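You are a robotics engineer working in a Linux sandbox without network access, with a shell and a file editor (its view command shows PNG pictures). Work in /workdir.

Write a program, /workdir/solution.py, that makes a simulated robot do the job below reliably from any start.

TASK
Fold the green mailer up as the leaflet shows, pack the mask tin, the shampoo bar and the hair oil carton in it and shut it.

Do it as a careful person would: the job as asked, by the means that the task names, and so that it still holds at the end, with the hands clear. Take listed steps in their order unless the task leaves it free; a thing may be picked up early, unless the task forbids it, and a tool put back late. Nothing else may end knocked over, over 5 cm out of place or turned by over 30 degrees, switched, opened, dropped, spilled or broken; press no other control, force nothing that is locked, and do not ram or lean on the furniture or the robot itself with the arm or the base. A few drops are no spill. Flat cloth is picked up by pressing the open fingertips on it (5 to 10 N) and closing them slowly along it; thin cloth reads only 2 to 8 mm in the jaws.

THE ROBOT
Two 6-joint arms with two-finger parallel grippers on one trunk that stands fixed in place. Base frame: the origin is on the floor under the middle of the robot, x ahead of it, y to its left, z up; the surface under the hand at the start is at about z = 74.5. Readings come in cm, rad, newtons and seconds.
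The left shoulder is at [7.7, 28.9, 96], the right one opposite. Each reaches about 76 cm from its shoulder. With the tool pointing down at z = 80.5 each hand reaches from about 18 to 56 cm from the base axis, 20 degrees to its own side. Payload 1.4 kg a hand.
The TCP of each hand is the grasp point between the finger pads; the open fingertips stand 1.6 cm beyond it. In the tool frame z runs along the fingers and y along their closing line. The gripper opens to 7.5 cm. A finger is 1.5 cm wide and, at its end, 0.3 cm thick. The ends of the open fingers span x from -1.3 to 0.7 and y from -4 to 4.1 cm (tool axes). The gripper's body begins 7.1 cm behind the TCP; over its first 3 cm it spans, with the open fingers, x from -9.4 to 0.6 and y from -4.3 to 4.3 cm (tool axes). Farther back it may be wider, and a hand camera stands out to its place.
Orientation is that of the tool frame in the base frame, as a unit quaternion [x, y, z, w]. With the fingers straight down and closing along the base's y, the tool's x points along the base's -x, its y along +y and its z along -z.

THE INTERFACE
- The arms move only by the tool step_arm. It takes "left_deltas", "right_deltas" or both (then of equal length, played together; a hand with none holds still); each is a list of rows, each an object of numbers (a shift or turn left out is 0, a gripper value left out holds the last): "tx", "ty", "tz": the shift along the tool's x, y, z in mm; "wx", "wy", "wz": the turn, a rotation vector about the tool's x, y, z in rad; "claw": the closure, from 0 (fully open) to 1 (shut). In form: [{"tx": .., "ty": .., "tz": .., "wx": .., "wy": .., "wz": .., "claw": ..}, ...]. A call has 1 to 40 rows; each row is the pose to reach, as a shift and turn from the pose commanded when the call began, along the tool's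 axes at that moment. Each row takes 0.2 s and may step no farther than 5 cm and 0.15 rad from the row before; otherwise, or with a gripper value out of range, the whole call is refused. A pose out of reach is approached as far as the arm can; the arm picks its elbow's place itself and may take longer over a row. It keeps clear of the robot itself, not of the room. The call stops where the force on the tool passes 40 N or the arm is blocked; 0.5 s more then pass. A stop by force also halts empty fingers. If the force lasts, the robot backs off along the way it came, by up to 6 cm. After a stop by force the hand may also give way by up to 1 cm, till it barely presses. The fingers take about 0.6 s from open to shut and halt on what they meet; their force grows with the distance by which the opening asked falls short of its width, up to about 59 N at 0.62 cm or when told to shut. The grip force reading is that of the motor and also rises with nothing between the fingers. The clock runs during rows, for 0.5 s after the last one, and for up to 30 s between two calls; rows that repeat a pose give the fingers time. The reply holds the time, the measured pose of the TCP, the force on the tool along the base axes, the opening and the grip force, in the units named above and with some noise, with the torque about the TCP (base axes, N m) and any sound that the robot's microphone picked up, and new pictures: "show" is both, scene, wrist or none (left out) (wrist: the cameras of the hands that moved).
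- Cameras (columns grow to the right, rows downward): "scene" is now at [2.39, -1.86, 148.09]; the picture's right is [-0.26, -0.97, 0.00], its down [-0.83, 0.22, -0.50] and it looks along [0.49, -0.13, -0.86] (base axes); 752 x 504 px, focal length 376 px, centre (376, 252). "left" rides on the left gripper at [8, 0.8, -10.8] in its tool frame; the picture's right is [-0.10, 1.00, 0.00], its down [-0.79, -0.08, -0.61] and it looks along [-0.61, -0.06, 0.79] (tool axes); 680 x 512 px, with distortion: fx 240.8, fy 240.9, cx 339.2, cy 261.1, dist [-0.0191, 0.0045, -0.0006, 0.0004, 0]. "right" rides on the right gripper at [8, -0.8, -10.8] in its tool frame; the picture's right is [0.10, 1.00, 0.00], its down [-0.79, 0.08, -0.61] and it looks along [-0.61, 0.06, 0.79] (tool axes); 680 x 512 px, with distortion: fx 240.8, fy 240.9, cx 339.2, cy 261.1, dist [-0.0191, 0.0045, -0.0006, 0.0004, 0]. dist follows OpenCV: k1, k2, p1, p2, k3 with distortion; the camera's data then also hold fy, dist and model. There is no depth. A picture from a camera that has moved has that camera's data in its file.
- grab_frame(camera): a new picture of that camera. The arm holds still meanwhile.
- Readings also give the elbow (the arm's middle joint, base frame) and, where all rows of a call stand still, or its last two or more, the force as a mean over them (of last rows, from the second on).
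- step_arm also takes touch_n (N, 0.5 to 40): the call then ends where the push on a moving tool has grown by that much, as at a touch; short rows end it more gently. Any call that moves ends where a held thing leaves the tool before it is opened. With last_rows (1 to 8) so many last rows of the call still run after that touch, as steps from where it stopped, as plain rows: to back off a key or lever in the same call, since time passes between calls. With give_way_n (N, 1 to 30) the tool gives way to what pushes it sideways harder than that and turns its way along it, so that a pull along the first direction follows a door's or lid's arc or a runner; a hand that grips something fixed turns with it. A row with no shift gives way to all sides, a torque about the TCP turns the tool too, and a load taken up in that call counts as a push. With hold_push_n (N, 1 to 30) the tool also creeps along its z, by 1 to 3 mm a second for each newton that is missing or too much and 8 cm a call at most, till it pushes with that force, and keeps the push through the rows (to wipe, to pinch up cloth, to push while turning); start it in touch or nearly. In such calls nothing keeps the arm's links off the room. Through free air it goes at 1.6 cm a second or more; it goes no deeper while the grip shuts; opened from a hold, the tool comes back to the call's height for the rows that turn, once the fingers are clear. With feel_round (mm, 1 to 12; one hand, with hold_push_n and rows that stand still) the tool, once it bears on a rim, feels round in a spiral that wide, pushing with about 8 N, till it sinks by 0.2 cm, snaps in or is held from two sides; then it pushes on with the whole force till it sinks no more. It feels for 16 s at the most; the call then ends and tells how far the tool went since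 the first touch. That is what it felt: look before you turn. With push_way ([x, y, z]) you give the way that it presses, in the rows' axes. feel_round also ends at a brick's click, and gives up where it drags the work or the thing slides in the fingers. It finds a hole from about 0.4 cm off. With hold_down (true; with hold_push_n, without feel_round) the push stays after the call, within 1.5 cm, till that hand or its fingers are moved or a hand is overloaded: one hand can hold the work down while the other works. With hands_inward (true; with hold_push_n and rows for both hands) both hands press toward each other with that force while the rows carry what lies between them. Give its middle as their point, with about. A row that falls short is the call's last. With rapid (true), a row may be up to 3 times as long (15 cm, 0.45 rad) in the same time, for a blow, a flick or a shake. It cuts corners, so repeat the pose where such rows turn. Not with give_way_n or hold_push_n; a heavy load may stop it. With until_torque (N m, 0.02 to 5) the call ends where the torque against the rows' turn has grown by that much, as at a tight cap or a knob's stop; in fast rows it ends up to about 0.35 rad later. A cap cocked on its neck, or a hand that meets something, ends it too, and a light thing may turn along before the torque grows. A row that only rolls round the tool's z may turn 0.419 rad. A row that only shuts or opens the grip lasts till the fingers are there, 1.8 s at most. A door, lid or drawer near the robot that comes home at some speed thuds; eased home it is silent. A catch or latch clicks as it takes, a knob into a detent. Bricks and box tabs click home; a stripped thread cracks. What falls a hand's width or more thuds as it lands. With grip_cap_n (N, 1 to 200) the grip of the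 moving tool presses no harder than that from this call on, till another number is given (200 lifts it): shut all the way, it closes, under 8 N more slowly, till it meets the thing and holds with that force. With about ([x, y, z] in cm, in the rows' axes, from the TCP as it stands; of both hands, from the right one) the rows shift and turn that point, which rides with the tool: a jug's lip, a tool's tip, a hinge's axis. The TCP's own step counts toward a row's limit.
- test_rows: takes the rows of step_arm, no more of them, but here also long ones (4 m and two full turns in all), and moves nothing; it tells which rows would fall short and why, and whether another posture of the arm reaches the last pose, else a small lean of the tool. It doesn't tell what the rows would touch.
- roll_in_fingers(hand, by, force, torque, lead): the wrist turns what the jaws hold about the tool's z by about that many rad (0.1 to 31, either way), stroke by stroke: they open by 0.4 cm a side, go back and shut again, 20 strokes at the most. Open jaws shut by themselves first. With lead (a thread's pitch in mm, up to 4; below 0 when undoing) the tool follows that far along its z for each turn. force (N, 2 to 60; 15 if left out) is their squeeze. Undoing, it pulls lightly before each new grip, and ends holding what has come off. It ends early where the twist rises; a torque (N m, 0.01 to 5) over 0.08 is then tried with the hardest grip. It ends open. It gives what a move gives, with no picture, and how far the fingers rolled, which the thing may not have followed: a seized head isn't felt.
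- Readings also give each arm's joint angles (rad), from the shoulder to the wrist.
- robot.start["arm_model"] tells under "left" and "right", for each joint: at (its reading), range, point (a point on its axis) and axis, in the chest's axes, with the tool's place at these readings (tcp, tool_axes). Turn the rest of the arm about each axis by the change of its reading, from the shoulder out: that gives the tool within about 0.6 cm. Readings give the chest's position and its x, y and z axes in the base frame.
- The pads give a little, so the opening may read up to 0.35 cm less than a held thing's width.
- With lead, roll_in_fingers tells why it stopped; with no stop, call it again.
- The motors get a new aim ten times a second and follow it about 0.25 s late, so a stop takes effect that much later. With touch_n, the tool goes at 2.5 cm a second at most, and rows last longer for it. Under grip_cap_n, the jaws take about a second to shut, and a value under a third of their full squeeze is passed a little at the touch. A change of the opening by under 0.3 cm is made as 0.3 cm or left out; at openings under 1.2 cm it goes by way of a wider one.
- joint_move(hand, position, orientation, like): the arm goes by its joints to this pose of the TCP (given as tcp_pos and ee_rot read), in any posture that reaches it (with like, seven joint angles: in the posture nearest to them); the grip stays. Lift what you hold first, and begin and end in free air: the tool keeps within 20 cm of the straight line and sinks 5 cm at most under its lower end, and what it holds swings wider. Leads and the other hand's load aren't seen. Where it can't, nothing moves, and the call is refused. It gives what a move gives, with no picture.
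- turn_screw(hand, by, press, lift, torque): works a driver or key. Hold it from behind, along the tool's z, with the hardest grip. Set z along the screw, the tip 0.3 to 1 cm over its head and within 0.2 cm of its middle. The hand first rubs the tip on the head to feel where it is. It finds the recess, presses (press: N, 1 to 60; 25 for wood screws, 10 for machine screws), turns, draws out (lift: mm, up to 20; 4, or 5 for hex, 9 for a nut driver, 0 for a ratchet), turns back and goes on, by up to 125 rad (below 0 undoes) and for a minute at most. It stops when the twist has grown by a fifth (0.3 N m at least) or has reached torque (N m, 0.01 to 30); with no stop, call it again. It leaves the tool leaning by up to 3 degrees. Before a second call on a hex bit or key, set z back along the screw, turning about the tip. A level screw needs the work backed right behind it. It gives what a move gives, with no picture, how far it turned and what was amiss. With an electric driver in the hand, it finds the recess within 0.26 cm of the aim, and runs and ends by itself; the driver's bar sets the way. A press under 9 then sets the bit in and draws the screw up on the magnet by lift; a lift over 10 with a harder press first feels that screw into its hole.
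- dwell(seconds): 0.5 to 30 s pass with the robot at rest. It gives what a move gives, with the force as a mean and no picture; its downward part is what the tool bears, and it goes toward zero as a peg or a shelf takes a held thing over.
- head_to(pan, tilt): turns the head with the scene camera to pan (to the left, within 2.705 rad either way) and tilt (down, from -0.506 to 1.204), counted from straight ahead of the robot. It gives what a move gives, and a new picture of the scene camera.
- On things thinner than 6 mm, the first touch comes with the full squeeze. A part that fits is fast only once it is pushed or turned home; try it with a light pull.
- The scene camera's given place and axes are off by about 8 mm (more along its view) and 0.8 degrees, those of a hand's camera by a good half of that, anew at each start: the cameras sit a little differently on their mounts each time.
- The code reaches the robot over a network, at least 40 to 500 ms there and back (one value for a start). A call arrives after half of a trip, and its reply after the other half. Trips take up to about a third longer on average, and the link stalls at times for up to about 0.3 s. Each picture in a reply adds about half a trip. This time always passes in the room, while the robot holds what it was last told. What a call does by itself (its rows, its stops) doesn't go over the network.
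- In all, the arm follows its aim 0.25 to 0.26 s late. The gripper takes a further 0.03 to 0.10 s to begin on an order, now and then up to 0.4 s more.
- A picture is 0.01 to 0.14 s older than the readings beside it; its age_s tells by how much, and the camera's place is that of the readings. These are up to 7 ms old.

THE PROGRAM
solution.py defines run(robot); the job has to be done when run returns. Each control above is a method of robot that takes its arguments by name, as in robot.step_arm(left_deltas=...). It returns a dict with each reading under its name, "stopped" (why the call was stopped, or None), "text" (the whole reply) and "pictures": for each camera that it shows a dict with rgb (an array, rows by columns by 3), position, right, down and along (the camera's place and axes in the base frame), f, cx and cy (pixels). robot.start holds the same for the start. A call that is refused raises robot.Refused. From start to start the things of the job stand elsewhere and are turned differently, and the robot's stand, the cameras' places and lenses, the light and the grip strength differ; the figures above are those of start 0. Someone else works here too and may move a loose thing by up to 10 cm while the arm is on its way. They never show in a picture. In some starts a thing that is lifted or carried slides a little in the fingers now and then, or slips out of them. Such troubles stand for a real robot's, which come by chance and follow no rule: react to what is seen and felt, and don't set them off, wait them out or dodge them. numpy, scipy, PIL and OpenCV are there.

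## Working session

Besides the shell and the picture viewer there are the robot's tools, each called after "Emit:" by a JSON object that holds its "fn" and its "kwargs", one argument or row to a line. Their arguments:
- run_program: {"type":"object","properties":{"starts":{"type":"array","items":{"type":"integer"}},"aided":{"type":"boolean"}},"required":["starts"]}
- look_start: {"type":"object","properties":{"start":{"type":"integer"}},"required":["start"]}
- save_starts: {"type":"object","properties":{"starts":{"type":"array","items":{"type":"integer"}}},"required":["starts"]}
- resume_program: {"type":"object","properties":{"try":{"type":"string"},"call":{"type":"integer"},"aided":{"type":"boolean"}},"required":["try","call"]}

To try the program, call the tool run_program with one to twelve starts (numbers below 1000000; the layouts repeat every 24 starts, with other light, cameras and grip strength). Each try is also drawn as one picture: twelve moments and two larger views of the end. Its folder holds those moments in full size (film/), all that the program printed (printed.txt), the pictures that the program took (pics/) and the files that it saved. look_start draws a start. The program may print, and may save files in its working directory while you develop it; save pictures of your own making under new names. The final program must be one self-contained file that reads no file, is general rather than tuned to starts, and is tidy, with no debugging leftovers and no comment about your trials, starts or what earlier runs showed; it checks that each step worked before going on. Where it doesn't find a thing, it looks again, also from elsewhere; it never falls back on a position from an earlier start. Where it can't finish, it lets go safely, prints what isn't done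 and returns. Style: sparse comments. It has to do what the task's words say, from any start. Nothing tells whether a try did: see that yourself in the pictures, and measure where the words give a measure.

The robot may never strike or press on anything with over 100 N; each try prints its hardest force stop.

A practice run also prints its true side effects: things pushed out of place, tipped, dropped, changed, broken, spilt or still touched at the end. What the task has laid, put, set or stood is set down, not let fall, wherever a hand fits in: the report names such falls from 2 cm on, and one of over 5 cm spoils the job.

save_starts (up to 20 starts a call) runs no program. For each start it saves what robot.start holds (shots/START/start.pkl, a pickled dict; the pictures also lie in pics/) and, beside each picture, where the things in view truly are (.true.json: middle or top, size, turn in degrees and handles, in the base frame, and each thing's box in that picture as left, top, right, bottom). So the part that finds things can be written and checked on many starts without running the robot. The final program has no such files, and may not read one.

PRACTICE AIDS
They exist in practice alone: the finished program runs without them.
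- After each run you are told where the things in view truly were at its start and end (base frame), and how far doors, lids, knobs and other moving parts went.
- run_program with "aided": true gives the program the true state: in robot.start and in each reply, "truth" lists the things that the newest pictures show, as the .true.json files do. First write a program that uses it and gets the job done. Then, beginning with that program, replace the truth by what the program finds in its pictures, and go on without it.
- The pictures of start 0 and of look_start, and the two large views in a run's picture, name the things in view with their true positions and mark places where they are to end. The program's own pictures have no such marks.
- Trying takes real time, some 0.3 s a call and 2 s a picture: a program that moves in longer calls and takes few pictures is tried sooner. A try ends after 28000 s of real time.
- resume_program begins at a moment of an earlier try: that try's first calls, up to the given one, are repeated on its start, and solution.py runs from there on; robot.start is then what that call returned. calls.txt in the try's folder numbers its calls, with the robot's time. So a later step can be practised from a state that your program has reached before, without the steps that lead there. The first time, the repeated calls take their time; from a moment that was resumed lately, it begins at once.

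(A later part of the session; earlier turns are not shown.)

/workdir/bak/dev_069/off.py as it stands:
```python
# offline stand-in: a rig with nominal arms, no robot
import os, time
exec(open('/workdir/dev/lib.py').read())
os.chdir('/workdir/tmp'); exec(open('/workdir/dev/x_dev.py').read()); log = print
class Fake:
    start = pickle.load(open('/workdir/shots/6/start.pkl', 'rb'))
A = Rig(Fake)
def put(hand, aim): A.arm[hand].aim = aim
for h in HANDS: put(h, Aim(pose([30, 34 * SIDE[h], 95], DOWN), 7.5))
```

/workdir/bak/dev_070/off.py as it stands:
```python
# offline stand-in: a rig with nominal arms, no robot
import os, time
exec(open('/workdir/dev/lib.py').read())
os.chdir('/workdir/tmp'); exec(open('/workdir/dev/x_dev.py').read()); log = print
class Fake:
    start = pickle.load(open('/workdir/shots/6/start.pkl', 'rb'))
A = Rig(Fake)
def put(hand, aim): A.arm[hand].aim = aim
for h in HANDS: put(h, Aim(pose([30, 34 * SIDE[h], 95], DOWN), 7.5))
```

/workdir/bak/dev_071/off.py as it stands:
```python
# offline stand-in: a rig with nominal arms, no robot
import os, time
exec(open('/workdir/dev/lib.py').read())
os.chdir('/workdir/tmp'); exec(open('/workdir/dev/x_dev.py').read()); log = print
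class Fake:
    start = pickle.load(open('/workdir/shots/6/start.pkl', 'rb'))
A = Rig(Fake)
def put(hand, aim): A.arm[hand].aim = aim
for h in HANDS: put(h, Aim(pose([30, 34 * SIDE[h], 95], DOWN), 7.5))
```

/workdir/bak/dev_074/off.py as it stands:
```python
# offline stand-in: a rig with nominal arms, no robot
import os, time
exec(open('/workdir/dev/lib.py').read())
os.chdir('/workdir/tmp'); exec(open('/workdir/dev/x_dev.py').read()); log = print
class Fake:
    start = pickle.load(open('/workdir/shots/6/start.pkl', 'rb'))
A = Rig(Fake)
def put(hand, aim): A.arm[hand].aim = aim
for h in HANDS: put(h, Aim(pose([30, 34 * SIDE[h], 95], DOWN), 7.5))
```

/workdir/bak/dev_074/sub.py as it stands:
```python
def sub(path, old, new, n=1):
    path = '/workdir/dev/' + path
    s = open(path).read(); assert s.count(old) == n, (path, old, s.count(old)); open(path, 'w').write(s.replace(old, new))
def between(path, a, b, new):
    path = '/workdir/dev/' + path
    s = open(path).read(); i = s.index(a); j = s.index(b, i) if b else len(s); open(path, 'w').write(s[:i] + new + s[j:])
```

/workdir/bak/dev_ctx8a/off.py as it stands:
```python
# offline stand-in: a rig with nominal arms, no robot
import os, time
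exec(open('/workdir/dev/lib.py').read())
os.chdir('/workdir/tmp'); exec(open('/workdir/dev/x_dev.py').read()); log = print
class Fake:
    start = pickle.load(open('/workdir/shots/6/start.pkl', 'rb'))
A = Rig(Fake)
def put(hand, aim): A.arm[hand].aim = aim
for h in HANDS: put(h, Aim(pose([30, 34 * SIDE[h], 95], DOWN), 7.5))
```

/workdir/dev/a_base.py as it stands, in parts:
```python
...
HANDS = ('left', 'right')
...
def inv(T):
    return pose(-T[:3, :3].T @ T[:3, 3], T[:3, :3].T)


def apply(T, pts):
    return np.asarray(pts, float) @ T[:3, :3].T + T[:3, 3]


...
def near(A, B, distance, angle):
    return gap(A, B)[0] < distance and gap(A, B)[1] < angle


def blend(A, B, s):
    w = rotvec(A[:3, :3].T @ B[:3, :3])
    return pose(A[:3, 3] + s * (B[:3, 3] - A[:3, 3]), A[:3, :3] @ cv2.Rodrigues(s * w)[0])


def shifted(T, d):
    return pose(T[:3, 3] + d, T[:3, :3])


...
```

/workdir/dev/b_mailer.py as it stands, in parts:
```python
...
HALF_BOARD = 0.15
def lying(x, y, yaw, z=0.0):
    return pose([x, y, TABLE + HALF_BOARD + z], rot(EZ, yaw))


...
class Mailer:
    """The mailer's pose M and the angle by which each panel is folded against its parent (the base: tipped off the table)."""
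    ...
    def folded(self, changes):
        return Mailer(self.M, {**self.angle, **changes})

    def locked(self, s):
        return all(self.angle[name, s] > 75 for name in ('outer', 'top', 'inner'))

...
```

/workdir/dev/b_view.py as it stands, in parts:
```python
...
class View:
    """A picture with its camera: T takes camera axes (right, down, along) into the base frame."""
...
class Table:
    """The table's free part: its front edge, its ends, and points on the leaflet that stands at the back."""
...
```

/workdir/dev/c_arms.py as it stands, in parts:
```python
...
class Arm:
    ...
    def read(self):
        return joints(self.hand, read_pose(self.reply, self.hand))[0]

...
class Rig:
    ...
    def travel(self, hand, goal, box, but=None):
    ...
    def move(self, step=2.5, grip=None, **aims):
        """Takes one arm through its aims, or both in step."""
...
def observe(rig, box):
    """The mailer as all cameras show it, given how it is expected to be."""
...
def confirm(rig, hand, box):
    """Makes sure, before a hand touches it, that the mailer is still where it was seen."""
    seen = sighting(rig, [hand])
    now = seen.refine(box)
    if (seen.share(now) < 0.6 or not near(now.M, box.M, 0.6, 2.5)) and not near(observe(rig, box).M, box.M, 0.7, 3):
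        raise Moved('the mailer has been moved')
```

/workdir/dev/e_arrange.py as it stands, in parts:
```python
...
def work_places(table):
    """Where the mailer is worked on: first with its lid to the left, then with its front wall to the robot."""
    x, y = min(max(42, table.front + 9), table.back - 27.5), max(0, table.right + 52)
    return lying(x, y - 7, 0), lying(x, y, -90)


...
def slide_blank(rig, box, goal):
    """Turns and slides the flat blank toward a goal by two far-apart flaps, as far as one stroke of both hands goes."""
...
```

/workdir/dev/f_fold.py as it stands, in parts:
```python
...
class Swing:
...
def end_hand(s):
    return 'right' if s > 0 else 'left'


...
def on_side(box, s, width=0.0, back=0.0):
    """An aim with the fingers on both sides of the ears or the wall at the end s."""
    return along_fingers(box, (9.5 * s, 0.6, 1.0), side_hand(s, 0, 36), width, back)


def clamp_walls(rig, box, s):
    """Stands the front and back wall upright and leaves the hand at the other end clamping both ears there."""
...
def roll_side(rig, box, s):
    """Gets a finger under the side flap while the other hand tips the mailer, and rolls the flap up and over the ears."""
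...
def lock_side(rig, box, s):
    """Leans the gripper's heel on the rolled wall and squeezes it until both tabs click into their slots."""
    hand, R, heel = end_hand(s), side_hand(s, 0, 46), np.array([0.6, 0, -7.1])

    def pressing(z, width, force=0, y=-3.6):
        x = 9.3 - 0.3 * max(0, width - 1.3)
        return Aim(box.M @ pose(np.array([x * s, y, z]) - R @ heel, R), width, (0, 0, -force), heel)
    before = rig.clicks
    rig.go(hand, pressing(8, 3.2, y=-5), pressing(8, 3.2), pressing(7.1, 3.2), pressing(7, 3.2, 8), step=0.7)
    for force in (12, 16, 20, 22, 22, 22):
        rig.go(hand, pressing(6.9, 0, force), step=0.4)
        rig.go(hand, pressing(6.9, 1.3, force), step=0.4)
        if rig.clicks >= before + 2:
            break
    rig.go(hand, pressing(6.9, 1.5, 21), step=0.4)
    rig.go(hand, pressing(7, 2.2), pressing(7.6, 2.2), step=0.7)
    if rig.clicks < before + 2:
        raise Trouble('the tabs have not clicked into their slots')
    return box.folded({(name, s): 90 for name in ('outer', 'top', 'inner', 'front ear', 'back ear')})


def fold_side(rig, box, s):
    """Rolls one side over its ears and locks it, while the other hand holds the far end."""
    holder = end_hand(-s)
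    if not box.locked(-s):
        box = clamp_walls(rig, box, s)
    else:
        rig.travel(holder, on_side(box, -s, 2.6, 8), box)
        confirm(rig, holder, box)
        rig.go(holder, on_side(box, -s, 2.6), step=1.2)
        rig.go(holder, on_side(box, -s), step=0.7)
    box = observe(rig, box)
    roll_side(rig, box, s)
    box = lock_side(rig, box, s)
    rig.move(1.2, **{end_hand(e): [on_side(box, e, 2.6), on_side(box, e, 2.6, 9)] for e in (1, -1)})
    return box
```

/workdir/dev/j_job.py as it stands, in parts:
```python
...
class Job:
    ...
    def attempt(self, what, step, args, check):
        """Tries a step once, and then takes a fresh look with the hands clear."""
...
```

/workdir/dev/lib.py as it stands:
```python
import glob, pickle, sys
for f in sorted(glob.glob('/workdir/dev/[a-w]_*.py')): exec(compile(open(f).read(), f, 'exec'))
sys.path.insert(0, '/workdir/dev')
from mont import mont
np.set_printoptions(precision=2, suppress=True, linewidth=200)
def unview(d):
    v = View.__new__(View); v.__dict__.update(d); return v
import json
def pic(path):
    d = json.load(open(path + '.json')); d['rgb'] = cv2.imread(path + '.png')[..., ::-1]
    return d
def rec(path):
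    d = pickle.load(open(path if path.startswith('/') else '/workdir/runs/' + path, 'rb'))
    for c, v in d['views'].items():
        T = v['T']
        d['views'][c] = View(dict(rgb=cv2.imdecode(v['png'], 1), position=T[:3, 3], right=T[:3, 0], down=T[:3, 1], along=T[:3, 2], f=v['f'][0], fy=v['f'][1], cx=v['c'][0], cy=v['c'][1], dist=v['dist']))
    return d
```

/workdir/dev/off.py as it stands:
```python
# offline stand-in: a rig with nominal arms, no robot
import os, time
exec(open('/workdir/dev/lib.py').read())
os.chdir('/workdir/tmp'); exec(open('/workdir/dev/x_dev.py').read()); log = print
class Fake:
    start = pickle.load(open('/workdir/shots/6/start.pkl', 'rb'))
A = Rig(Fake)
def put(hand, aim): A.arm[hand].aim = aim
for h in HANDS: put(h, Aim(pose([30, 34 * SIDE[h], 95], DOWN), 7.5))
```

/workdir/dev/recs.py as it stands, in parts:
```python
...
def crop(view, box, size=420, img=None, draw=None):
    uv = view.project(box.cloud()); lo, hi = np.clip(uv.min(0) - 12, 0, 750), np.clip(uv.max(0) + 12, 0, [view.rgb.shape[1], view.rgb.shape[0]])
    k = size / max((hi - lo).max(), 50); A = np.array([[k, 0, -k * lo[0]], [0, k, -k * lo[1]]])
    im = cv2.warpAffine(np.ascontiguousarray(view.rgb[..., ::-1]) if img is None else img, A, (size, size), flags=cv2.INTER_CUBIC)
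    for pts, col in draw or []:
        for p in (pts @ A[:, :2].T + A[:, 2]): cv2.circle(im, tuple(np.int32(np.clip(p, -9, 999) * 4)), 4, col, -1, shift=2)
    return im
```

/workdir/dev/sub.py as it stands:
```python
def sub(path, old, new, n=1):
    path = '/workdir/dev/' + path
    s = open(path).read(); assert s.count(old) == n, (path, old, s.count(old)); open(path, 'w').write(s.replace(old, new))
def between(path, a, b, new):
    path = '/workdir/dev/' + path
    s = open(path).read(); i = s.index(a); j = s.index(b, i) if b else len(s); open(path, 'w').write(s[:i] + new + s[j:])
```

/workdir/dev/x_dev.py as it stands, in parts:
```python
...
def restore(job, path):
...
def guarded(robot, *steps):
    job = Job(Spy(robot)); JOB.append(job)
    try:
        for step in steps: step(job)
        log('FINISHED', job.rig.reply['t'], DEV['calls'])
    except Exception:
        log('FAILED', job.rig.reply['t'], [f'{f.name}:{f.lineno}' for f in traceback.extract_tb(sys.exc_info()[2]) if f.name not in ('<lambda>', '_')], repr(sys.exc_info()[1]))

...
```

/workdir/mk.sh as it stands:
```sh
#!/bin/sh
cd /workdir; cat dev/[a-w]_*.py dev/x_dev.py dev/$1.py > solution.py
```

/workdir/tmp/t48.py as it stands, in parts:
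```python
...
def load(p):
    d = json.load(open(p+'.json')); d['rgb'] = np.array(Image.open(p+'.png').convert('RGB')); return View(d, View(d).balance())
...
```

```bash
cd /workdir && python - <<'E'
exec(open('dev/sub.py').read())
sub('f_fold.py', '''    """Leans the gripper's heel on the rolled wall and squeezes it until both tabs click into their slots."""''',
 '''    """Squeezes the rolled wall, leans the gripper's heel on it and eases the grip, until both tabs click into their slots."""''')
sub('f_fold.py', '''    rig.go(hand, pressing(8, 3.2, y=-5), pressing(8, 3.2), pressing(7.1, 3.2), pressing(7, 3.2, 8), step=0.7)
''', '''    rig.go(hand, pressing(8, 3.2, y=-5), pressing(8, 3.2), pressing(7.3, 3.2), step=0.7)
    rig.go(hand, pressing(7.3, 0), step=0.4)
''')
between('f_fold.py', 'def fold_side(', None, '''def fold_side(rig, box, s):
    """Rolls one side over its ears, unless it already hangs there, and locks it, while the other hand holds the far end."""
    holder, hanging = end_hand(-s), box.angle['outer', s] > 70
    if hanging or box.locked(-s):
        rig.travel(holder, on_side(box, -s, 3, 8), box)
        confirm(rig, holder, box)
        rig.go(holder, on_side(box, -s, 3), step=1.2)
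        rig.go(holder, on_side(box, -s), step=0.7)
    else:
        box = clamp_walls(rig, box, s)
    box = observe(rig, box)
    if hanging:
        box = box.folded({('outer', s): 90, ('top', s): 70, ('inner', s): 105})
        rig.travel(end_hand(s), on_side(box, s, 3.2, 9), box)
    else:
        roll_side(rig, box, s)
    box = lock_side(rig, box, s)
    rig.move(1.2, **{end_hand(e): [on_side(box, e, 2.6), on_side(box, e, 2.6, 9)] for e in (1, -1)})
    return box
''')
sub('b_mailer.py', "return all(self.angle[name, s] > 75 for name", "return all(abs(self.angle[name, s] - 90) < 10 for name")
E
cat > dev/e2.py <<'E'

def run(robot):
    def go(job):
        restore(job, '074_start66/cp_397')
        job.attempt('roll', fold_side, (1,), None)
    guarded(robot, go)
E
./mk.sh e2; cat dev/e_arrange.py; grep -n "drag" runs/074_start50/moves.txt | cut -c1-170 | head -12
```

```text
# ---------------------------------------------------------------- laying the blank straight

PIVOT = pose((0, 4.5, 0))
FLAP_PAIRS = [[(x, y, HALF_BOARD) for x, y in pair] for pair in (
    [(19.5, 0), (-19.5, 0)], [(11, 18), (-12, -8.8)], [(12, 8.8), (-12, -8.8)], [(13, 0), (-13, 0)],
    [(0, 25.5), (0, -8.8)], [(11, 18), (12, -8.8)], [(11, 18), (-19.5, 0)], [(11, 18), (-11, 18)])]


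def work_places(table):
    """Where the mailer is worked on: first with its lid to the left, then with its front wall to the robot."""
    x, y = min(max(42, table.front + 9), table.back - 27.5), max(0, table.right + 52)
    return lying(x, y - 7, 0), lying(x, y, -90)


def turning(M, goal, table, share):
    """The flat blank's pose part of the way to a goal, kept off the leaflet and the wall."""
    T = blend(M @ PIVOT, goal @ PIVOT, share) @ inv(PIVOT)
    rim = apply(T, SILHOUETTE)
    return shifted(T, [min(0, table.back - 2.5 - rim[:, 0].max()), max(0, table.right + 2.5 - rim[:, 1].min()), 0])


def rectangle(x0, x1, y0, y1):
    return np.array([(x0, y0, 0), (x1, y0, 0), (x1, y1, 0), (x0, y1, 0)])


def swept_areas(M, table):
    """Outlines of where the mailer and the hands will pass close over the table."""
    across, facing = work_places(table)
    shares = np.linspace(0, 1, 25)
    return ([apply(T, SILHOUETTE) for T in [M] + [turning(M, across, table, s) for s in shares]]
            + [apply(blend(across, facing, s), rectangle(-24, 24, -8, 9)) for s in shares[::2]]
            + [apply(across, rectangle(-5, 13, -18, 38)), apply(facing, rectangle(-37, 37, -9, 11))])


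def distance_from(areas, points):
    outlines = [area[:, :2].astype(np.float32) for area in areas]
    return np.array([min(-cv2.pointPolygonTest(outline, p[:2], True) for outline in outlines) for p in np.asarray(points).tolist()])


def from_shoulder(hand, point):
    """The level distance and the way from a shoulder to a point."""
    d = np.array([point[0] - 6, point[1] - 30 * SIDE[hand], 0])
    return np.linalg.norm(d), unit(d)


def fingertip(hand, tip, push=(0, 0, 0), roll=0):
    """Shut fingers on a point, leaning back toward the shoulder as far as the reach asks for."""
    distance, way = from_shoulder(hand, tip)
    lean = np.interp(distance, [40, 60, 72], [0, 34, 60])
    z = way * sind(lean) - EZ * cosd(lean)
    return Aim(tool(tip, z, rot(z, roll) @ -way), 0, push)


def drag(rig, tracks, force, roll=0):
    """Presses the fingertips on what lies under the starts of their tracks and draws it along them."""
    def each(aims):
        return {hand: [fingertip(hand, *aim, roll=roll) for aim in aims(track)] for hand, track in tracks.items()}
    down = -force * EZ
    rig.move(2, **each(lambda track: [(track[0] + 0.8 * EZ,)]))
    rig.move(0.7, **each(lambda track: [(track[0],), (track[0], down)]
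                         + [(b, down + 0.38 * force * unit(b - a + 1e-6)) for a, b in zip(track, track[1:])] + [(track[-1], down)]))
    rig.move(1.5, **each(lambda track: [(track[-1],), (track[-1] + 5 * EZ,)]))


def slide_blank(rig, box, goal):
    """Turns and slides the flat blank toward a goal by two far-apart flaps, as far as one stroke of both hands goes."""
    turn = gap(box.M, goal)[1]
    stages = [box.M] + [turning(box.M, goal, rig.table, s) for s in np.linspace(0, min(1.2, 72 / max(turn, 1)), 9)[1:]]
    best = (1, 0)
    for pair, sign, order in product(FLAP_PAIRS, (1, -1), (1, -1)):
        spots = dict(zip(HANDS, (np.array(pair) * [sign, 1, 1])[::order]))
        margins = []
        for T in stages:
            tips = {hand: apply(T, spot) for hand, spot in spots.items()}
            aims = {hand: fingertip(hand, tip) for hand, tip in tips.items()}
            parts = [capsules(hand, aim.T, 0) for hand, aim in aims.items()]
            margin = min(arm_gap(*parts) - 4, *(rig.wall_gap(p) - 2 for p in parts), *(tip[0] - rig.table.front - 3 for tip in tips.values()),
                         *(30 * rig.arm[hand].room(raised(aim, h)) - 3 for hand, aim in aims.items() for h in (0, 5)))
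            if margin < 0:
                break
            margins.append(margin)
        best = max(best, (len(margins), min(margins + [3]) + np.linalg.norm(np.subtract(*pair)) / 5, spots), key=lambda option: option[:2])
    if best[0] < 2:
        raise Trouble('the hands cannot reach the blank')
    stages = stages[:best[0]]
    tracks = {hand: [apply(T, spot) for T in stages] for hand, spot in best[2].items()}
    for hand in HANDS:
        rig.travel(hand, fingertip(hand, tracks[hand][0] + 5 * EZ), box)
    confirm(rig, 'right', box)
    drag(rig, tracks, 6)
    return Mailer(blend(box.M, stages[-1], 0.8), box.angle)
96:  132 218.0 slide_blank:1203>drag:1172 l 3 [60.5 11.5 75.6] err [-0.1 -0.1  0.1] F [ 0. -0. -0.] read [ 1. -0.  1.] w 0.0
97:  132 218.0 slide_blank:1203>drag:1172 r 3 [ 39.2 -16.8  75.6] err [-0.2  0.1 -0. ] F [ 0. -0.  1.] read [-1. -1.  2.] w 0.0
98:  133 227.7 slide_blank:1203>drag:1173 l 40 [42.9 16.6 74.8] err [ 0.6 -0.2  0. ] F [-3.  0. -4.] read [4. 0. 5.] w 0.0
99:  133 227.7 slide_blank:1203>drag:1173 r 40 [ 56.3 -16.1  74.8] err [-0.6 -0.2  0.2] F [ 4.  2. -8.] read [-5. -2.  5.] w 0.0
100:  134 229.7 slide_blank:1203>drag:1173 l 10 [38.6 15.5 74.8] err [ 1.6  0.2 -0.1] F [ -1.  -1. -11.] read [-1.  1.  0.] w 0.0
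101:  134 229.7 slide_blank:1203>drag:1173 r 10 [ 58.8 -13.5  74.8] err [-0.8 -1.2  0.5] F [  3.   2. -10.] read [1. 0. 0.] w 0.0
102:STOP 229.7 call 134 slide_blank:1203>drag:1173 stopped in row 7 (left hand): the force on the tool passed its limit at 40 N (the readings
103:TROUBLE stopped in row 7 (left hand): the force on the tool passed its limit at 40 N (the readings are from  ['move_mailer:1375', 'slide_blank:1203', 'drag:1173']
117:  152 270.8 slide_blank:1203>drag:1172 l 3 [60.7  2.6 75.6] err [-0.3 -0.  -0.3] F [-0.  0.  1.] read [-9.  6.  2.] w 0.0
118:  152 270.8 slide_blank:1203>drag:1172 r 3 [ 42.9 -17.5  75.6] err [-0.2  0.3 -0.2] F [ 0. -1.  2.] read [-2.  0.  1.] w 0.0
119:  153 280.3 slide_blank:1203>drag:1173 l 40 [50.5 11.9 74.8] err [ 0.5 -0.5  0.2] F [-1.  1. -5.] read [ 3. -1.  4.] w 0.0
120:  153 280.3 slide_blank:1203>drag:1173 r 40 [ 55.6 -14.4  74.8] err [-1.2 -0.1  0.1] F [ 2.  1. -8.] read [ 2. -1. 10.] w 0.0
```

Emit:
{"fn": "resume_program", "kwargs": {
  "try": "074_start66",
  "call": 397,
  "aided": true
}}

```text
start 66: the program ran to its end; ended at 1043 s after 22 calls; force stops 1, the hardest at 40 N; side effects: none; picture: runs/082_start66/film.png
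truly, at the start (base frame, cm): green mailer middle [36.6, 0.9, 74.6], turned -93.0 degrees; mask tin middle [44.4, -32.9, 75.7], turned -174.0 degrees; green mailer inside top [37.0, 0.9, 74.8], turned -93.0 degrees; shampoo bar middle [26.8, 30.7, 75.5], turned -121.0 degrees; hair oil carton middle [56.6, 23.7, 75.6], turned 123.0 degrees; green mailer left front ear middle [28.5, 13.3, 74.6], turned to -0.0 degrees (shut 90.0, open 0.0); green mailer left outer wall middle [37.2, 13.9, 74.6], turned to -0.0 degrees (shut 90.0, open 0.0); green mailer left wall top middle [37.4, 17.4, 74.6], turned to 0.0 degrees (shut 90.0, open 0.0); green mailer left inner wall middle [37.6, 20.8, 74.6], turned to 0.0 degrees (shut 90.0, open 0.0); green mailer front wall middle [27.8, 1.4, 74.6], turned to 0.0 degrees (shut 90.0, open 0.0); green mailer right front ear middle [27.3, -10.6, 74.6], turned to -0.0 degrees (shut 90.0, open 0.0); green mailer left back ear middle [45.9, 12.4, 74.6], turned to 0.0 degrees (shut 90.0, open 0.0); green mailer right outer wall middle [35.9, -12.1, 74.6], turned to -0.0 degrees (shut 90.0, open 0.0); green mailer right wall top middle [35.7, -15.6, 74.6], turned to 0.0 degrees (shut 90.0, open 0.0); green mailer right inner wall middle [35.6, -19.0, 74.6], turned to 0.0 degrees (shut 90.0, open 0.0); green mailer back wall middle [45.4, 0.5, 74.6], turned to -0.0 degrees (shut 90.0, open 0.0)
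truly, at the end (base frame, cm): green mailer middle [41.8, 0.2, 74.6], turned -93.0 degrees; mask tin middle [46.9, -43.9, 75.7], turned -11.0 degrees; green mailer inside top [42.2, 0.2, 74.8], turned -93.0 degrees; shampoo bar middle [26.8, 30.7, 75.5], turned -121.0 degrees; hair oil carton middle [61.1, 23.2, 75.6], turned 83.0 degrees; green mailer right lid wing middle [47.1, -11.1, 86.5], turned to 0.2 degrees (shut 90.0, open 0.0); green mailer left lid wing middle [48.2, 10.9, 86.5], turned to 0.1 degrees (shut 90.0, open 0.0); green mailer right wall top middle [41.4, -9.3, 81.0], turned to 90.0 degrees (shut 90.0, open 0.0); green mailer left wall top middle [42.3, 9.7, 80.9], turned to 90.9 degrees (shut 90.0, open 0.0); green mailer right outer wall middle [41.4, -9.7, 77.8], turned to 89.6 degrees (shut 90.0, open 0.0); green mailer left outer wall middle [42.3, 10.0, 77.8], turned to 89.6 degrees (shut 90.0, open 0.0); green mailer right inner wall middle [41.4, -8.9, 77.9], turned to 89.3 degrees (shut 90.0, open 0.0); green mailer left inner wall middle [42.2, 9.3, 77.8], turned to 88.5 degrees (shut 90.0, open 0.0); green mailer tuck flap middle [47.8, -0.1, 94.7], turned to -0.7 degrees (shut 90.0, open 0.0); green mailer lid middle [47.7, -0.1, 86.4], turned to 0.2 degrees (shut 90.0, open 0.0); green mailer front wall middle [36.1, 0.4, 77.8], turned to 89.0 degrees (shut 90.0, open 0.0)
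truly, parts that move: green mailer left front ear turns from 90 (shut) to 0 (open) degrees: -0 at the start, -0 to 89.6 on the way, 89.5 at the end; green mailer left outer wall turns from 90 (shut) to 0 (open) degrees: -0 at the start, -0 to 90 on the way, 89.6 at the end; green mailer left wall top turns from 90 (shut) to 0 (open) degrees: 0 at the start, 0 to 93.1 on the way, 90.9 at the end; green mailer left inner wall turns from 90 (shut) to 0 (open) degrees: 0 at the start, 0 to 88.6 on the way, 88.5 at the end; green mailer front wall turns from 90 (shut) to 0 (open) degrees: 0 at the start, 0 to 89 on the way, 89 at the end; green mailer right front ear turns from 90 (shut) to 0 (open) degrees: -0 at the start, -0 to 89.5 on the way, 89.5 at the end; green mailer left back ear turns from 90 (shut) to 0 (open) degrees: 0 at the start, 0 to 89.6 on the way, 89.5 at the end; green mailer right outer wall turns from 90 (shut) to 0 (open) degrees: -0 at the start, -0 to 90.4 on the way, 89.6 at the end
```

```bash
cd /workdir && cat $(ls -d runs/08*_start66 | tail -1)/moves.txt | cut -c1-170
```

```text
== roll 991.1 cp 397
  398 995.5 fold_side:1549>travel:921 l 13 [38.7  9.6 82.1] err [-0.3  0.3 -0.1] F [ 0. -0.  0.] read [ 1. -0.  1.] w 3.04
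  400 998.3 logged:2184>fold_side:1551 l 7 [43.4  9.4 75.6] err [-0.4 -0.1 -0.2] F [-0.  1.  1.] read [ 3. -2. -0.] w 3.04
  401 999.9 logged:2184>fold_side:1552 l 3 [43.4  9.4 75.6] err [-0.2  0.2 -0.2] F [-1.  1.  2.] read [-1. -1.  1.] w 0.86
      obs34 q0.81 [42.4 -0.1] -92 FW=86 BW=86 RFE=87/90 RBE=77 ROW=90 RWT=1/70 RIW=112/106 LFE=90 LBE=90 LOW=89 LWT=90 LIW=90
  405 1008.5 fold_side:1558>travel:921 r 17 [37.3 -9.4 82.9] err [-0.4  0.2 -0.2] F [ 1. -0. -0.] read [-1. -0.  0.] w 3.16
  406 1013.0 fold_side:1561>lock_side:1531 r 17 [45.2 -9.  76.3] err [-0.4  0.  -0.2] F [ 0. -0.  1.] read [-1. -1.  3.] w 3.16
  407 1014.6 fold_side:1561>lock_side:1532 r 4 [45.2 -9.5 76.3] err [-0.1  0.1 -0.1] F [ 0. -0.  0.] read [ 4.  3. -0.] w 0.86
  408 1018.8 fold_side:1561>lock_side:1534 r 16 [38.4 -9.3 81.6] err [-0.1  0.1  0.3] F [  2.  -0. -13.] read [-2. -1. 15.] w 0.86
  409 1020.2 fold_side:1561>lock_side:1535 r 2 [38.4 -9.3 81.6] err [-0.1  0.2  0.3] F [  1.  -1. -13.] read [-3. -1. 18.] w 1.29
  410 1022.0 fold_side:1561>lock_side:1534 r 5 [38.4 -9.3 81.6] err [-0.2  0.2  0.2] F [  1.  -1. -17.] read [-4. -2. 21.] w 0.86
EXTRA 1023.4 heard click, click
  411 1023.4 fold_side:1561>lock_side:1535 r 2 [38.4 -9.3 81.6] err [-0.1  0.2  0.1] F [ -0.  -1. -15.] read [-0.  0. 18.] w 1.29
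  412 1025.6 fold_side:1561>lock_side:1538 r 7 [38.4 -9.2 81.6] err [-0.3  0.3 -0. ] F [  0.  -2. -20.] read [ 1.  0. 25.] w 1.6
  413 1030.0 fold_side:1561>lock_side:1539 r 17 [38.5 -9.  82.3] err [-0.2  0.2 -0.3] F [-1. -1.  3.] read [ 0. -0. -2.] w 2.18
  414 1033.4 logged:2184>fold_side:1562 r 11 [31.7 -9.2 89.7] err [-0.2 -0.  -0.2] F [-0. -1.  2.] read [ 2.  1. -1.] w 2.5
  414 1033.4 logged:2184>fold_side:1562 l 11 [38.1  9.6 82.9] err [-0.2  0.2 -0.2] F [-1.  0.  2.] read [ 5. -2. -2.] w 2.65
  415 1037.3 park:926>travel:921 l 13 [ 33.  24. 100.] err [0.2 0.2 0.1] F [ 1. -1. -2.] read [ 0. -1. -0.] w 2.65
  416 1042.0 park:926>travel:921 r 17 [ 30.1 -29.4 106.3] err [ 0.   0.2 -0.1] F [ 0. -1.  0.] read [ 2. -1.  0.] w 2.5
      obs35 q0.91 [42.5  0.1] -92 RFE=90 RBE=90 RWT=90 RIW=90
FINISHED 1042.0 419
```

```bash
cd /workdir; cat > tmp/pairs.py <<'E'
exec(open('/workdir/dev/off.py').read())
import glob, sys
cases = []
for d in sorted(glob.glob('/workdir/runs/07[14]_start*')):
    cps = sorted(glob.glob(d + '/cp_*.pkl'), key=lambda p: int(p.split('_')[-1][:-4]))
    if not cps: continue
    s = pickle.load(open(cps[0], 'rb')); t = Table.__new__(Table); vars(t).update(s['table'])
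    cases.append((d.split('start')[1], t, s['box'][0]))
A.travel = lambda *a, **k: None
confirm = lambda *a: None
last = {}
def drag(rig, tracks, force): last.update(tracks)
def pairs(w): return [[(x, y, HALF_BOARD) for x, y in pair] for pair in (
    [(19.5, 0), (-19.5, 0)], [w, (-12, -8.8)], [(12, 8.8), (-12, -8.8)], [(13, 0), (-13, 0)],
    [(0, 25.5), (0, -8.8)], [w, (12, -8.8)], [w, (-19.5, 0)], [w, (-w[0], w[1])])]
for w in ((11, 18), (6, 20)):
    FLAP_PAIRS = pairs(w); out = []; used = {}
    for name, t, M in cases:
        A.table = t; goal = work_places(t)[0]; box = Mailer(M); n = 0
        while not near(box.M, goal, 1.6, 3.5) and n < 9:
            M0 = box.M
            try: slide_blank(A, box, goal)
            except Trouble: n = 99; break
            a, b = (apply(inv(M0), last[h][0]) for h in HANDS); p, q = (last[h][-1] for h in HANDS)
            yaw = np.degrees(np.arctan2(*(q - p)[1::-1]) - np.arctan2(*(b - a)[1::-1]))
            T = lying(0, 0, yaw); end = shifted(T, (p - apply(T, a)) * [1, 1, 0]); box = Mailer(blend(M0, end, 0.85)); n += 1
            key = tuple(sorted((abs(round(v[0])), round(v[1])) for v in (a, b))); used[key] = used.get(key, 0) + 1
        out.append(f'{name}:{n}')
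    print(w, *out); print(used)
E
python tmp/pairs.py
```

```text
(11, 18) 23:1 25:1 27:2 32:2 33:3 35:1 36:3 38:2 40:1 41:2 43:2 44:3 50:2 52:2 53:1 54:1 55:2 58:1 61:2 63:1 66:2 69:2 70:2
{((0, -9), (0, 25)): 5, ((11, 18), (19, 0)): 7, ((0, -9), (0, 26)): 10, ((11, 18), (12, -9)): 5, ((20, 0), (20, 0)): 2, ((11, 18), (20, 0)): 12}
(6, 20) 23:1 25:1 27:2 32:2 33:3 35:1 36:3 38:2 40:1 41:2 43:2 44:3 50:2 52:2 53:2 54:1 55:2 58:1 61:2 63:1 66:2 69:2 70:2
{((0, -9), (0, 25)): 5, ((6, 20), (12, -9)): 12, ((0, -9), (0, 26)): 15, ((20, 0), (20, 0)): 2, ((13, 0), (13, 0)): 1, ((6, 20), (20, 0)): 3, ((6, 20), (19, 0)): 3, ((19, 0), (20, 0)): 1}
```

```bash
cd /workdir && python - <<'E'
s = open('tmp/pairs.py').read()
i, j = s.index('def pairs(w)'), s.index('    FLAP_PAIRS = pairs(w)')
s = s[:i] + '''def pairs(w): return [[(x, y, HALF_BOARD) for x, y in pair] for pair in (
    [(19.5, 0), (-19.5, 0)], [(13, 0), (-13, 0)], [(0, 25.5), (0, -8.8)], [(6, 20), (-6.5, -8.8)], [(6, 20), (6.5, -8.8)], [(6, 20), (-19.5, 0)], [(0, 25.5), (19.5, 0)], [(6.5, -8.8), (-19.5, 0)])[:w]]
for w in (6, 8):
''' + s[j:]
open('tmp/pairs.py', 'w').write(s)
E
python tmp/pairs.py
```

```text
6 23:1 25:1 27:2 32:2 33:3 35:1 36:3 38:2 40:1 41:2 43:2 44:3 50:2 52:2 53:1 54:1 55:2 58:1 61:2 63:1 66:2 69:2 70:2
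{((0, -9), (0, 25)): 6, ((6, 20), (19, 0)): 5, ((0, -9), (0, 26)): 15, ((6, -9), (6, 20)): 4, ((20, 0), (20, 0)): 2, ((6, 20), (20, 0)): 7, ((13, 0), (13, 0)): 1, ((19, 0), (20, 0)): 1}
8 23:1 25:1 27:2 32:2 33:3 35:1 36:3 38:2 40:1 41:2 43:2 44:3 50:2 52:2 53:1 54:1 55:2 58:1 61:2 63:1 66:2 69:2 70:2
{((0, -9), (0, 25)): 6, ((6, 20), (19, 0)): 5, ((0, -9), (0, 26)): 14, ((6, -9), (6, 20)): 4, ((20, 0), (20, 0)): 2, ((6, 20), (20, 0)): 7, ((13, 0), (13, 0)): 1, ((19, 0), (20, 0)): 1, ((0, 26), (20, 0)): 1}
```

```bash
cd /workdir && python - <<'E'
exec(open('dev/sub.py').read())
between('e_arrange.py', 'FLAP_PAIRS = ', '\n\n\ndef work_places', '''DRAG_SPOTS = [[(x, y, HALF_BOARD) for x, y in pair] for pair in (
    [(19.5, 0), (-19.5, 0)], [(13, 0), (-13, 0)], [(0, 25.5), (0, -8.8)],
    [(6, 20), (-6.5, -8.8)], [(6, 20), (6.5, -8.8)], [(6, 20), (-19.5, 0)])]''')
sub('e_arrange.py', 'product(FLAP_PAIRS,', 'product(DRAG_SPOTS,')
sub('e_arrange.py', 'by two far-apart flaps', 'by two far-apart spots')
E
sed -n '135,$p' dev/g_items.py; for s in 53 54; do sed -n '/== pack the mask/,/== fold a wing/p' runs/074_start$s/log.txt | cut -c1-170; done; grep -c "NOT INSIDE" runs/07[14]_*/log.txt | grep -v ":0"
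```

```text
        distance, way = from_shoulder('left' if spot[1] > 0 else 'right', spot)
        crowd = min(np.linalg.norm(other.T[:3, 3] - spot) for other in rig.things if other is not thing)
        if 27 < distance < 60 and crowd > 10 and np.linalg.norm(table.leaflet - spot, axis=1).min() > 10:
            cost = np.linalg.norm(spot - thing.T[:3, 3]) / 3 + abs(distance - 45) / 3 + max(0, 13 - crowd)
            spots.append((cost, pose(spot, np.column_stack([np.cross(way, EZ), way, EZ]))))
    return sorted(spots, key=lambda spot: spot[0])[:80]


def confirm_thing(rig, hand, thing):
    """Looks at a thing from just above it and returns the small shift that brings the last sighting onto it."""
    before = thing.T
    seen = locate(thing, [rig.look(hand)], before[:2, 3], 12, before[2, 3])
    if seen is None:
        raise Moved(f'the {thing.name} is not where it was')
    thing.T = min((seen @ turn for turn in thing.turns()), key=lambda T: gap(T, before)[1]) if not thing.round else pose(seen[:3, 3], before[:3, :3])
    if gap(thing.T, before)[0] > 1.2 or gap(thing.T, before)[1] > 15:
        raise Moved(f'the {thing.name} has been moved')
    return thing.T @ inv(before)


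def carry(rig, box, thing, way, goal, rise):
    """Takes the thing up and sets it down at a goal, which it comes down to from a height."""
    _, hand, lean, start, width = way
    G, arm = thing.grip(lean), rig.arm[hand]
    rig.travel(hand, Aim(shifted(start @ G, 5 * EZ), width), box)
    start = confirm_thing(rig, hand, thing) @ start
    rig.go(hand, Aim(shifted(start @ G, 1.8 * EZ)))
    rig.settle(hand)
    rig.go(hand, Aim(start @ G), step=1)
    rig.go(hand, Aim(start @ G, 0), grip=18)

    def check_hold():
        if abs(arm.width() - thing.size[0]) > 0.5:
            raise Trouble(f'the {thing.name} is not held as it should be')
    check_hold()
    rig.load, arm.aim = apply(inv(G), thing.cloud(np.eye(4))) - 0.8 * G[2, :3], arm.aim.but(width=0)
    rig.go(hand, Aim(shifted(start @ G, (8 if in_mailer(box, thing) else 2.8) * EZ)), step=1.5)
    rig.travel(hand, Aim(shifted(goal @ G, rise * EZ)), box, but=thing)
    check_hold()
    rig.settle(hand)
    rig.go(hand, Aim(shifted(goal @ G, 0.6 * EZ)), step=1.2)
    rig.settle(hand)
    rig.go(hand, Aim(goal @ G, push=(0, 0, -2)), step=0.4)
    check_hold()
    rig.load, thing.T = None, goal
    rig.go(hand, Aim(goal @ G, thing.size[0] + (0.5 if in_mailer(box, thing) else 1.2)), step=4)
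    rig.go(hand, Aim(shifted(goal @ G, max(rise, 5) * EZ)), step=1, grip=200)
    if not in_mailer(box, thing):
        rig.go(hand, arm.aim.but(width=7.5))
        confirm_thing(rig, hand, thing)


def in_mailer(box, thing):
    x, y, _ = apply(inv(box.M), thing.T[:3, 3])
    return abs(x) < 9 and abs(y) < 5.5 and box.angle['front'] > 60


def seen_inside(thing, view):
    """Whether the head's camera shows the thing lying on the mailer's floor near where it was put."""
    z = TABLE + 2 * HALF_BOARD
    sure, T = fit_thing(thing, [view], [colour_votes(view, thing.colour)], np.r_[thing.T[:2, 3], z + thing.size[2]], z)
    thing.T = T if sure > 0.6 else thing.T
    return sure > 0.6


def draw_nearer(rig, box, thing):
    """Hooks a fingertip over the far side of a thing that is too far off for a grip, and draws it toward the shoulder."""
    hand = 'left' if thing.T[1, 3] > 0 else 'right'
    way, roll, hooks = from_shoulder(hand, thing.T[:3, 3])[1], 100 * SIDE[hand], []
    for out, depth in [(way, thing.size[0])] if thing.round else [(s * thing.T[:3, k], thing.size[k]) for s in (1, -1) for k in (0, 1)]:
        tip = thing.T[:3, 3] + (depth / 2 + 1) * out + (way - out * (way @ out)) + (thing.size[2] - 0.2) * EZ
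        hooks += [(out @ way, tip, out)] * int(from_shoulder(hand, tip)[0] < 76)
    if not hooks:
        raise Trouble(f'the {thing.name} is out of reach')
    _, tip, out = max(hooks, key=lambda hook: hook[0])
    others, track = cKDTree(rig.obstacles(box, thing)[:, :2]), [tip]
    while len(track) < 11 and others.query((thing.cloud() - len(track) * out)[:, :2])[0].min() > 0.3:
        track.append(track[-1] - out)
    rig.travel(hand, fingertip(hand, tip + 3 * EZ, roll=roll), box)
    rig.settle(hand)
    drag(rig, {hand: track}, 2, roll)
    thing.T = shifted(thing.T, track[-1] - tip)
    rig.go(hand, rig.arm[hand].aim.but(width=7.5))
    confirm_thing(rig, hand, thing)


def set_aside(rig, box, thing, areas):
    """Moves a thing out of the areas, to where it is easy to take for packing."""
    points = rig.obstacles(box, thing)
    ways = ways_to_take(rig, thing, points, (0, -15, 15, -30, 30, -44), (0, 22, -22))
    if not ways:
        return draw_nearer(rig, box, thing)
    for (_, spot), way in sorted(product(free_spots(rig, thing, areas), ways), key=lambda pair: pair[0][0] + pair[1][0]):
        for turn in thing.turns()[::3 if thing.round else 1]:
            if grip_room(rig, way[1], spot @ turn @ thing.grip(way[2]), thing.size[0] + 1.2, points, 5) > 0.3:
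                return carry(rig, box, thing, way, spot @ turn, 2.8)
    raise Trouble(f'there is no room to set the {thing.name} aside')


def pack(rig, box, thing):
    """Sets a thing in its place in the mailer, or first where a hand can take it the right way round."""
    ways = ways_to_take(rig, thing, rig.obstacles(box, thing), (PACKING_LEAN,), (0, 12, -12))
    if not ways:
        return set_aside(rig, box, thing, [apply(box.M, rectangle(-18, 18, -14, 16))])
    if thing is rig.things[-1]:
        spread_things(rig, box, thing)
    carry(rig, box, thing, ways[0], box.M @ thing.slot, 8)


def spread_things(rig, box, carton):
    """Opens the fingers between the tin and the bar, which slides them apart to leave room for the carton."""
    hand, T = 'left', box.M @ shifted(carton.slot @ carton.grip(PACKING_LEAN), -0.5 * EZ)
    rig.travel(hand, Aim(shifted(T, 7 * EZ), 0), box)
    confirm(rig, hand, box)
    rig.go(hand, Aim(shifted(T, 2.2 * EZ)), step=1.5)
    rig.settle(hand)
    rig.go(hand, Aim(T), step=1)
    rig.go(hand, Aim(T, 3.5), step=0.3)
    rig.go(hand, Aim(T, 2), Aim(shifted(T, 7 * EZ)), step=1.2)
== pack the mask tin 1064.8 cp 439
   carry mask tin right -32 [43.3  7.9]
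   seen mask tin rec 39 1 [0.2 0.4]
      obs40 q0.92 [42.9  4.8] -90
      things tin [43.1  7.6] e[-0.   0.1] bar [60.8 30.1] e[0.1 0.1] carton [47.4 48. ] e[0.2 0.2]
== pack the shampoo bar 1121.6 cp 464
   carry shampoo bar left -32 [43.3  1.1]
   seen shampoo bar rec 41 1 [0.1 0. ]
      obs42 q0.91 [42.9  4.8] -89
      things tin [43.1  7.5] e[-0.  0.] bar [42.5  1.3] e[-0.5  0.1] carton [47.4 48. ] e[0.2 0.2]
== pack the hair oil carton 1173.1 cp 489
   carry hair oil carton left -32 [43.3  4.3]
   seen hair oil carton rec 43 1 [-0. -0.]
      obs44 q0.88 [42.9  4.8] -90
   NOT INSIDE hair oil carton rec 45
VISION FAIL hair oil carton rec 45 3 [44.5  5.5] [43.32  4.57 75.9 ] tilt 0
      things tin [43.1  9.3] e[-0.1  0. ] bar [42.9 -0.1] e[-0.4  0.1] carton [44.5  5.5] e[1.2 0.9]
== fold a wing of the lid in 1247.5 cp 527
== pack the mask tin 853.9 cp 349
   carry mask tin right -32 [43.3  3.5]
   seen mask tin rec 29 1 [0.1 0.1]
      obs30 q0.93 [42.8  0.6] -90
      things tin [43.   3.3] e[0.  0.1] bar [48.6 43.9] e[0.2 0.4] carton [60. 26.] e[ 0.1 -0.1]
== pack the shampoo bar 908.3 cp 371
   carry shampoo bar left -32 [43.2 -3.2]
   seen shampoo bar rec 31 1 [-6.1 -0.4]
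TROUBLE the shampoo bar has been moved ['pack:1785', 'carry:1704', 'confirm_thing:1695']
      obs32 q0.92 [42.8  0.6] -90
      obs33 q0.93 [42.8  0.5] -90
      things tin [43.   3.3] e[0.  0.1] bar [42.7 43.7] e[0.6 0.5] carton [60. 26.] e[ 0.1 -0.1]
== pack the shampoo bar 930.4 cp 386
   carry shampoo bar left -32 [43.2 -3.2]
   seen shampoo bar rec 34 1 [-0.1 -0.2]
      obs35 q0.91 [42.8  0.6] -90
      things tin [43.   3.1] e[ 0.  -0.1] bar [42.4 -3.4] e[-0.3 -0.1] carton [60. 26.] e[ 0.1 -0.1]
== pack the hair oil carton 988.7 cp 412
   carry hair oil carton left -32 [43.2  0.1]
   seen hair oil carton rec 36 1 [0.3 0. ]
      obs37 q0.91 [42.8  0.6] -90
   NOT INSIDE hair oil carton rec 38
      things tin [43.1  5.2] e[0.1 0.1] bar [42.4 -4.2] e[-0.4  0.2] carton [43.2  0.5] e[0.4 0.2]
== fold a wing of the lid in 1066.5 cp 450
runs/074_start53/log.txt:1
runs/074_start54/log.txt:1
```

```bash
cd /workdir && cat > tmp/ins.py <<'E'
exec(open('/workdir/dev/recs.py').read())
import pickle
def views(d):
    out = []
    for c, r in d['views'].items():
        v = View(dict(rgb=cv2.imdecode(r['png'], 1), position=r['T'][:3, 3], right=r['T'][:3, 0], down=r['T'][:3, 1], along=r['T'][:3, 2], f=r['f'][0], fy=r['f'][1], cx=r['c'][0], cy=r['c'][1], dist=r['dist'])); v.rgb = np.uint8(v.rgb); out.append(v)
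    return out
rows = []
for run, n in (('074_start53', 45), ('074_start54', 38)):
    d = pickle.load(open(f'/workdir/runs/{run}/rec_{n - (run[-1] == "3"):03d}.pkl', 'rb')); box = Mailer(*d['prior']); print(d['tag'], list(d['views']))
    while len(d['views']) < 3:
        n -= 1; d = pickle.load(open(f'/workdir/runs/{run}/rec_{n:03d}.pkl', 'rb'))
    rows.append(np.hstack([crop(v, box, 400) for v in views(d)]))
cv2.imwrite('/workdir/tmp/ins.png', np.vstack(rows))
E
python tmp/ins.py
```

```text
observe ['scene', 'left', 'right']
inside ['scene']
```

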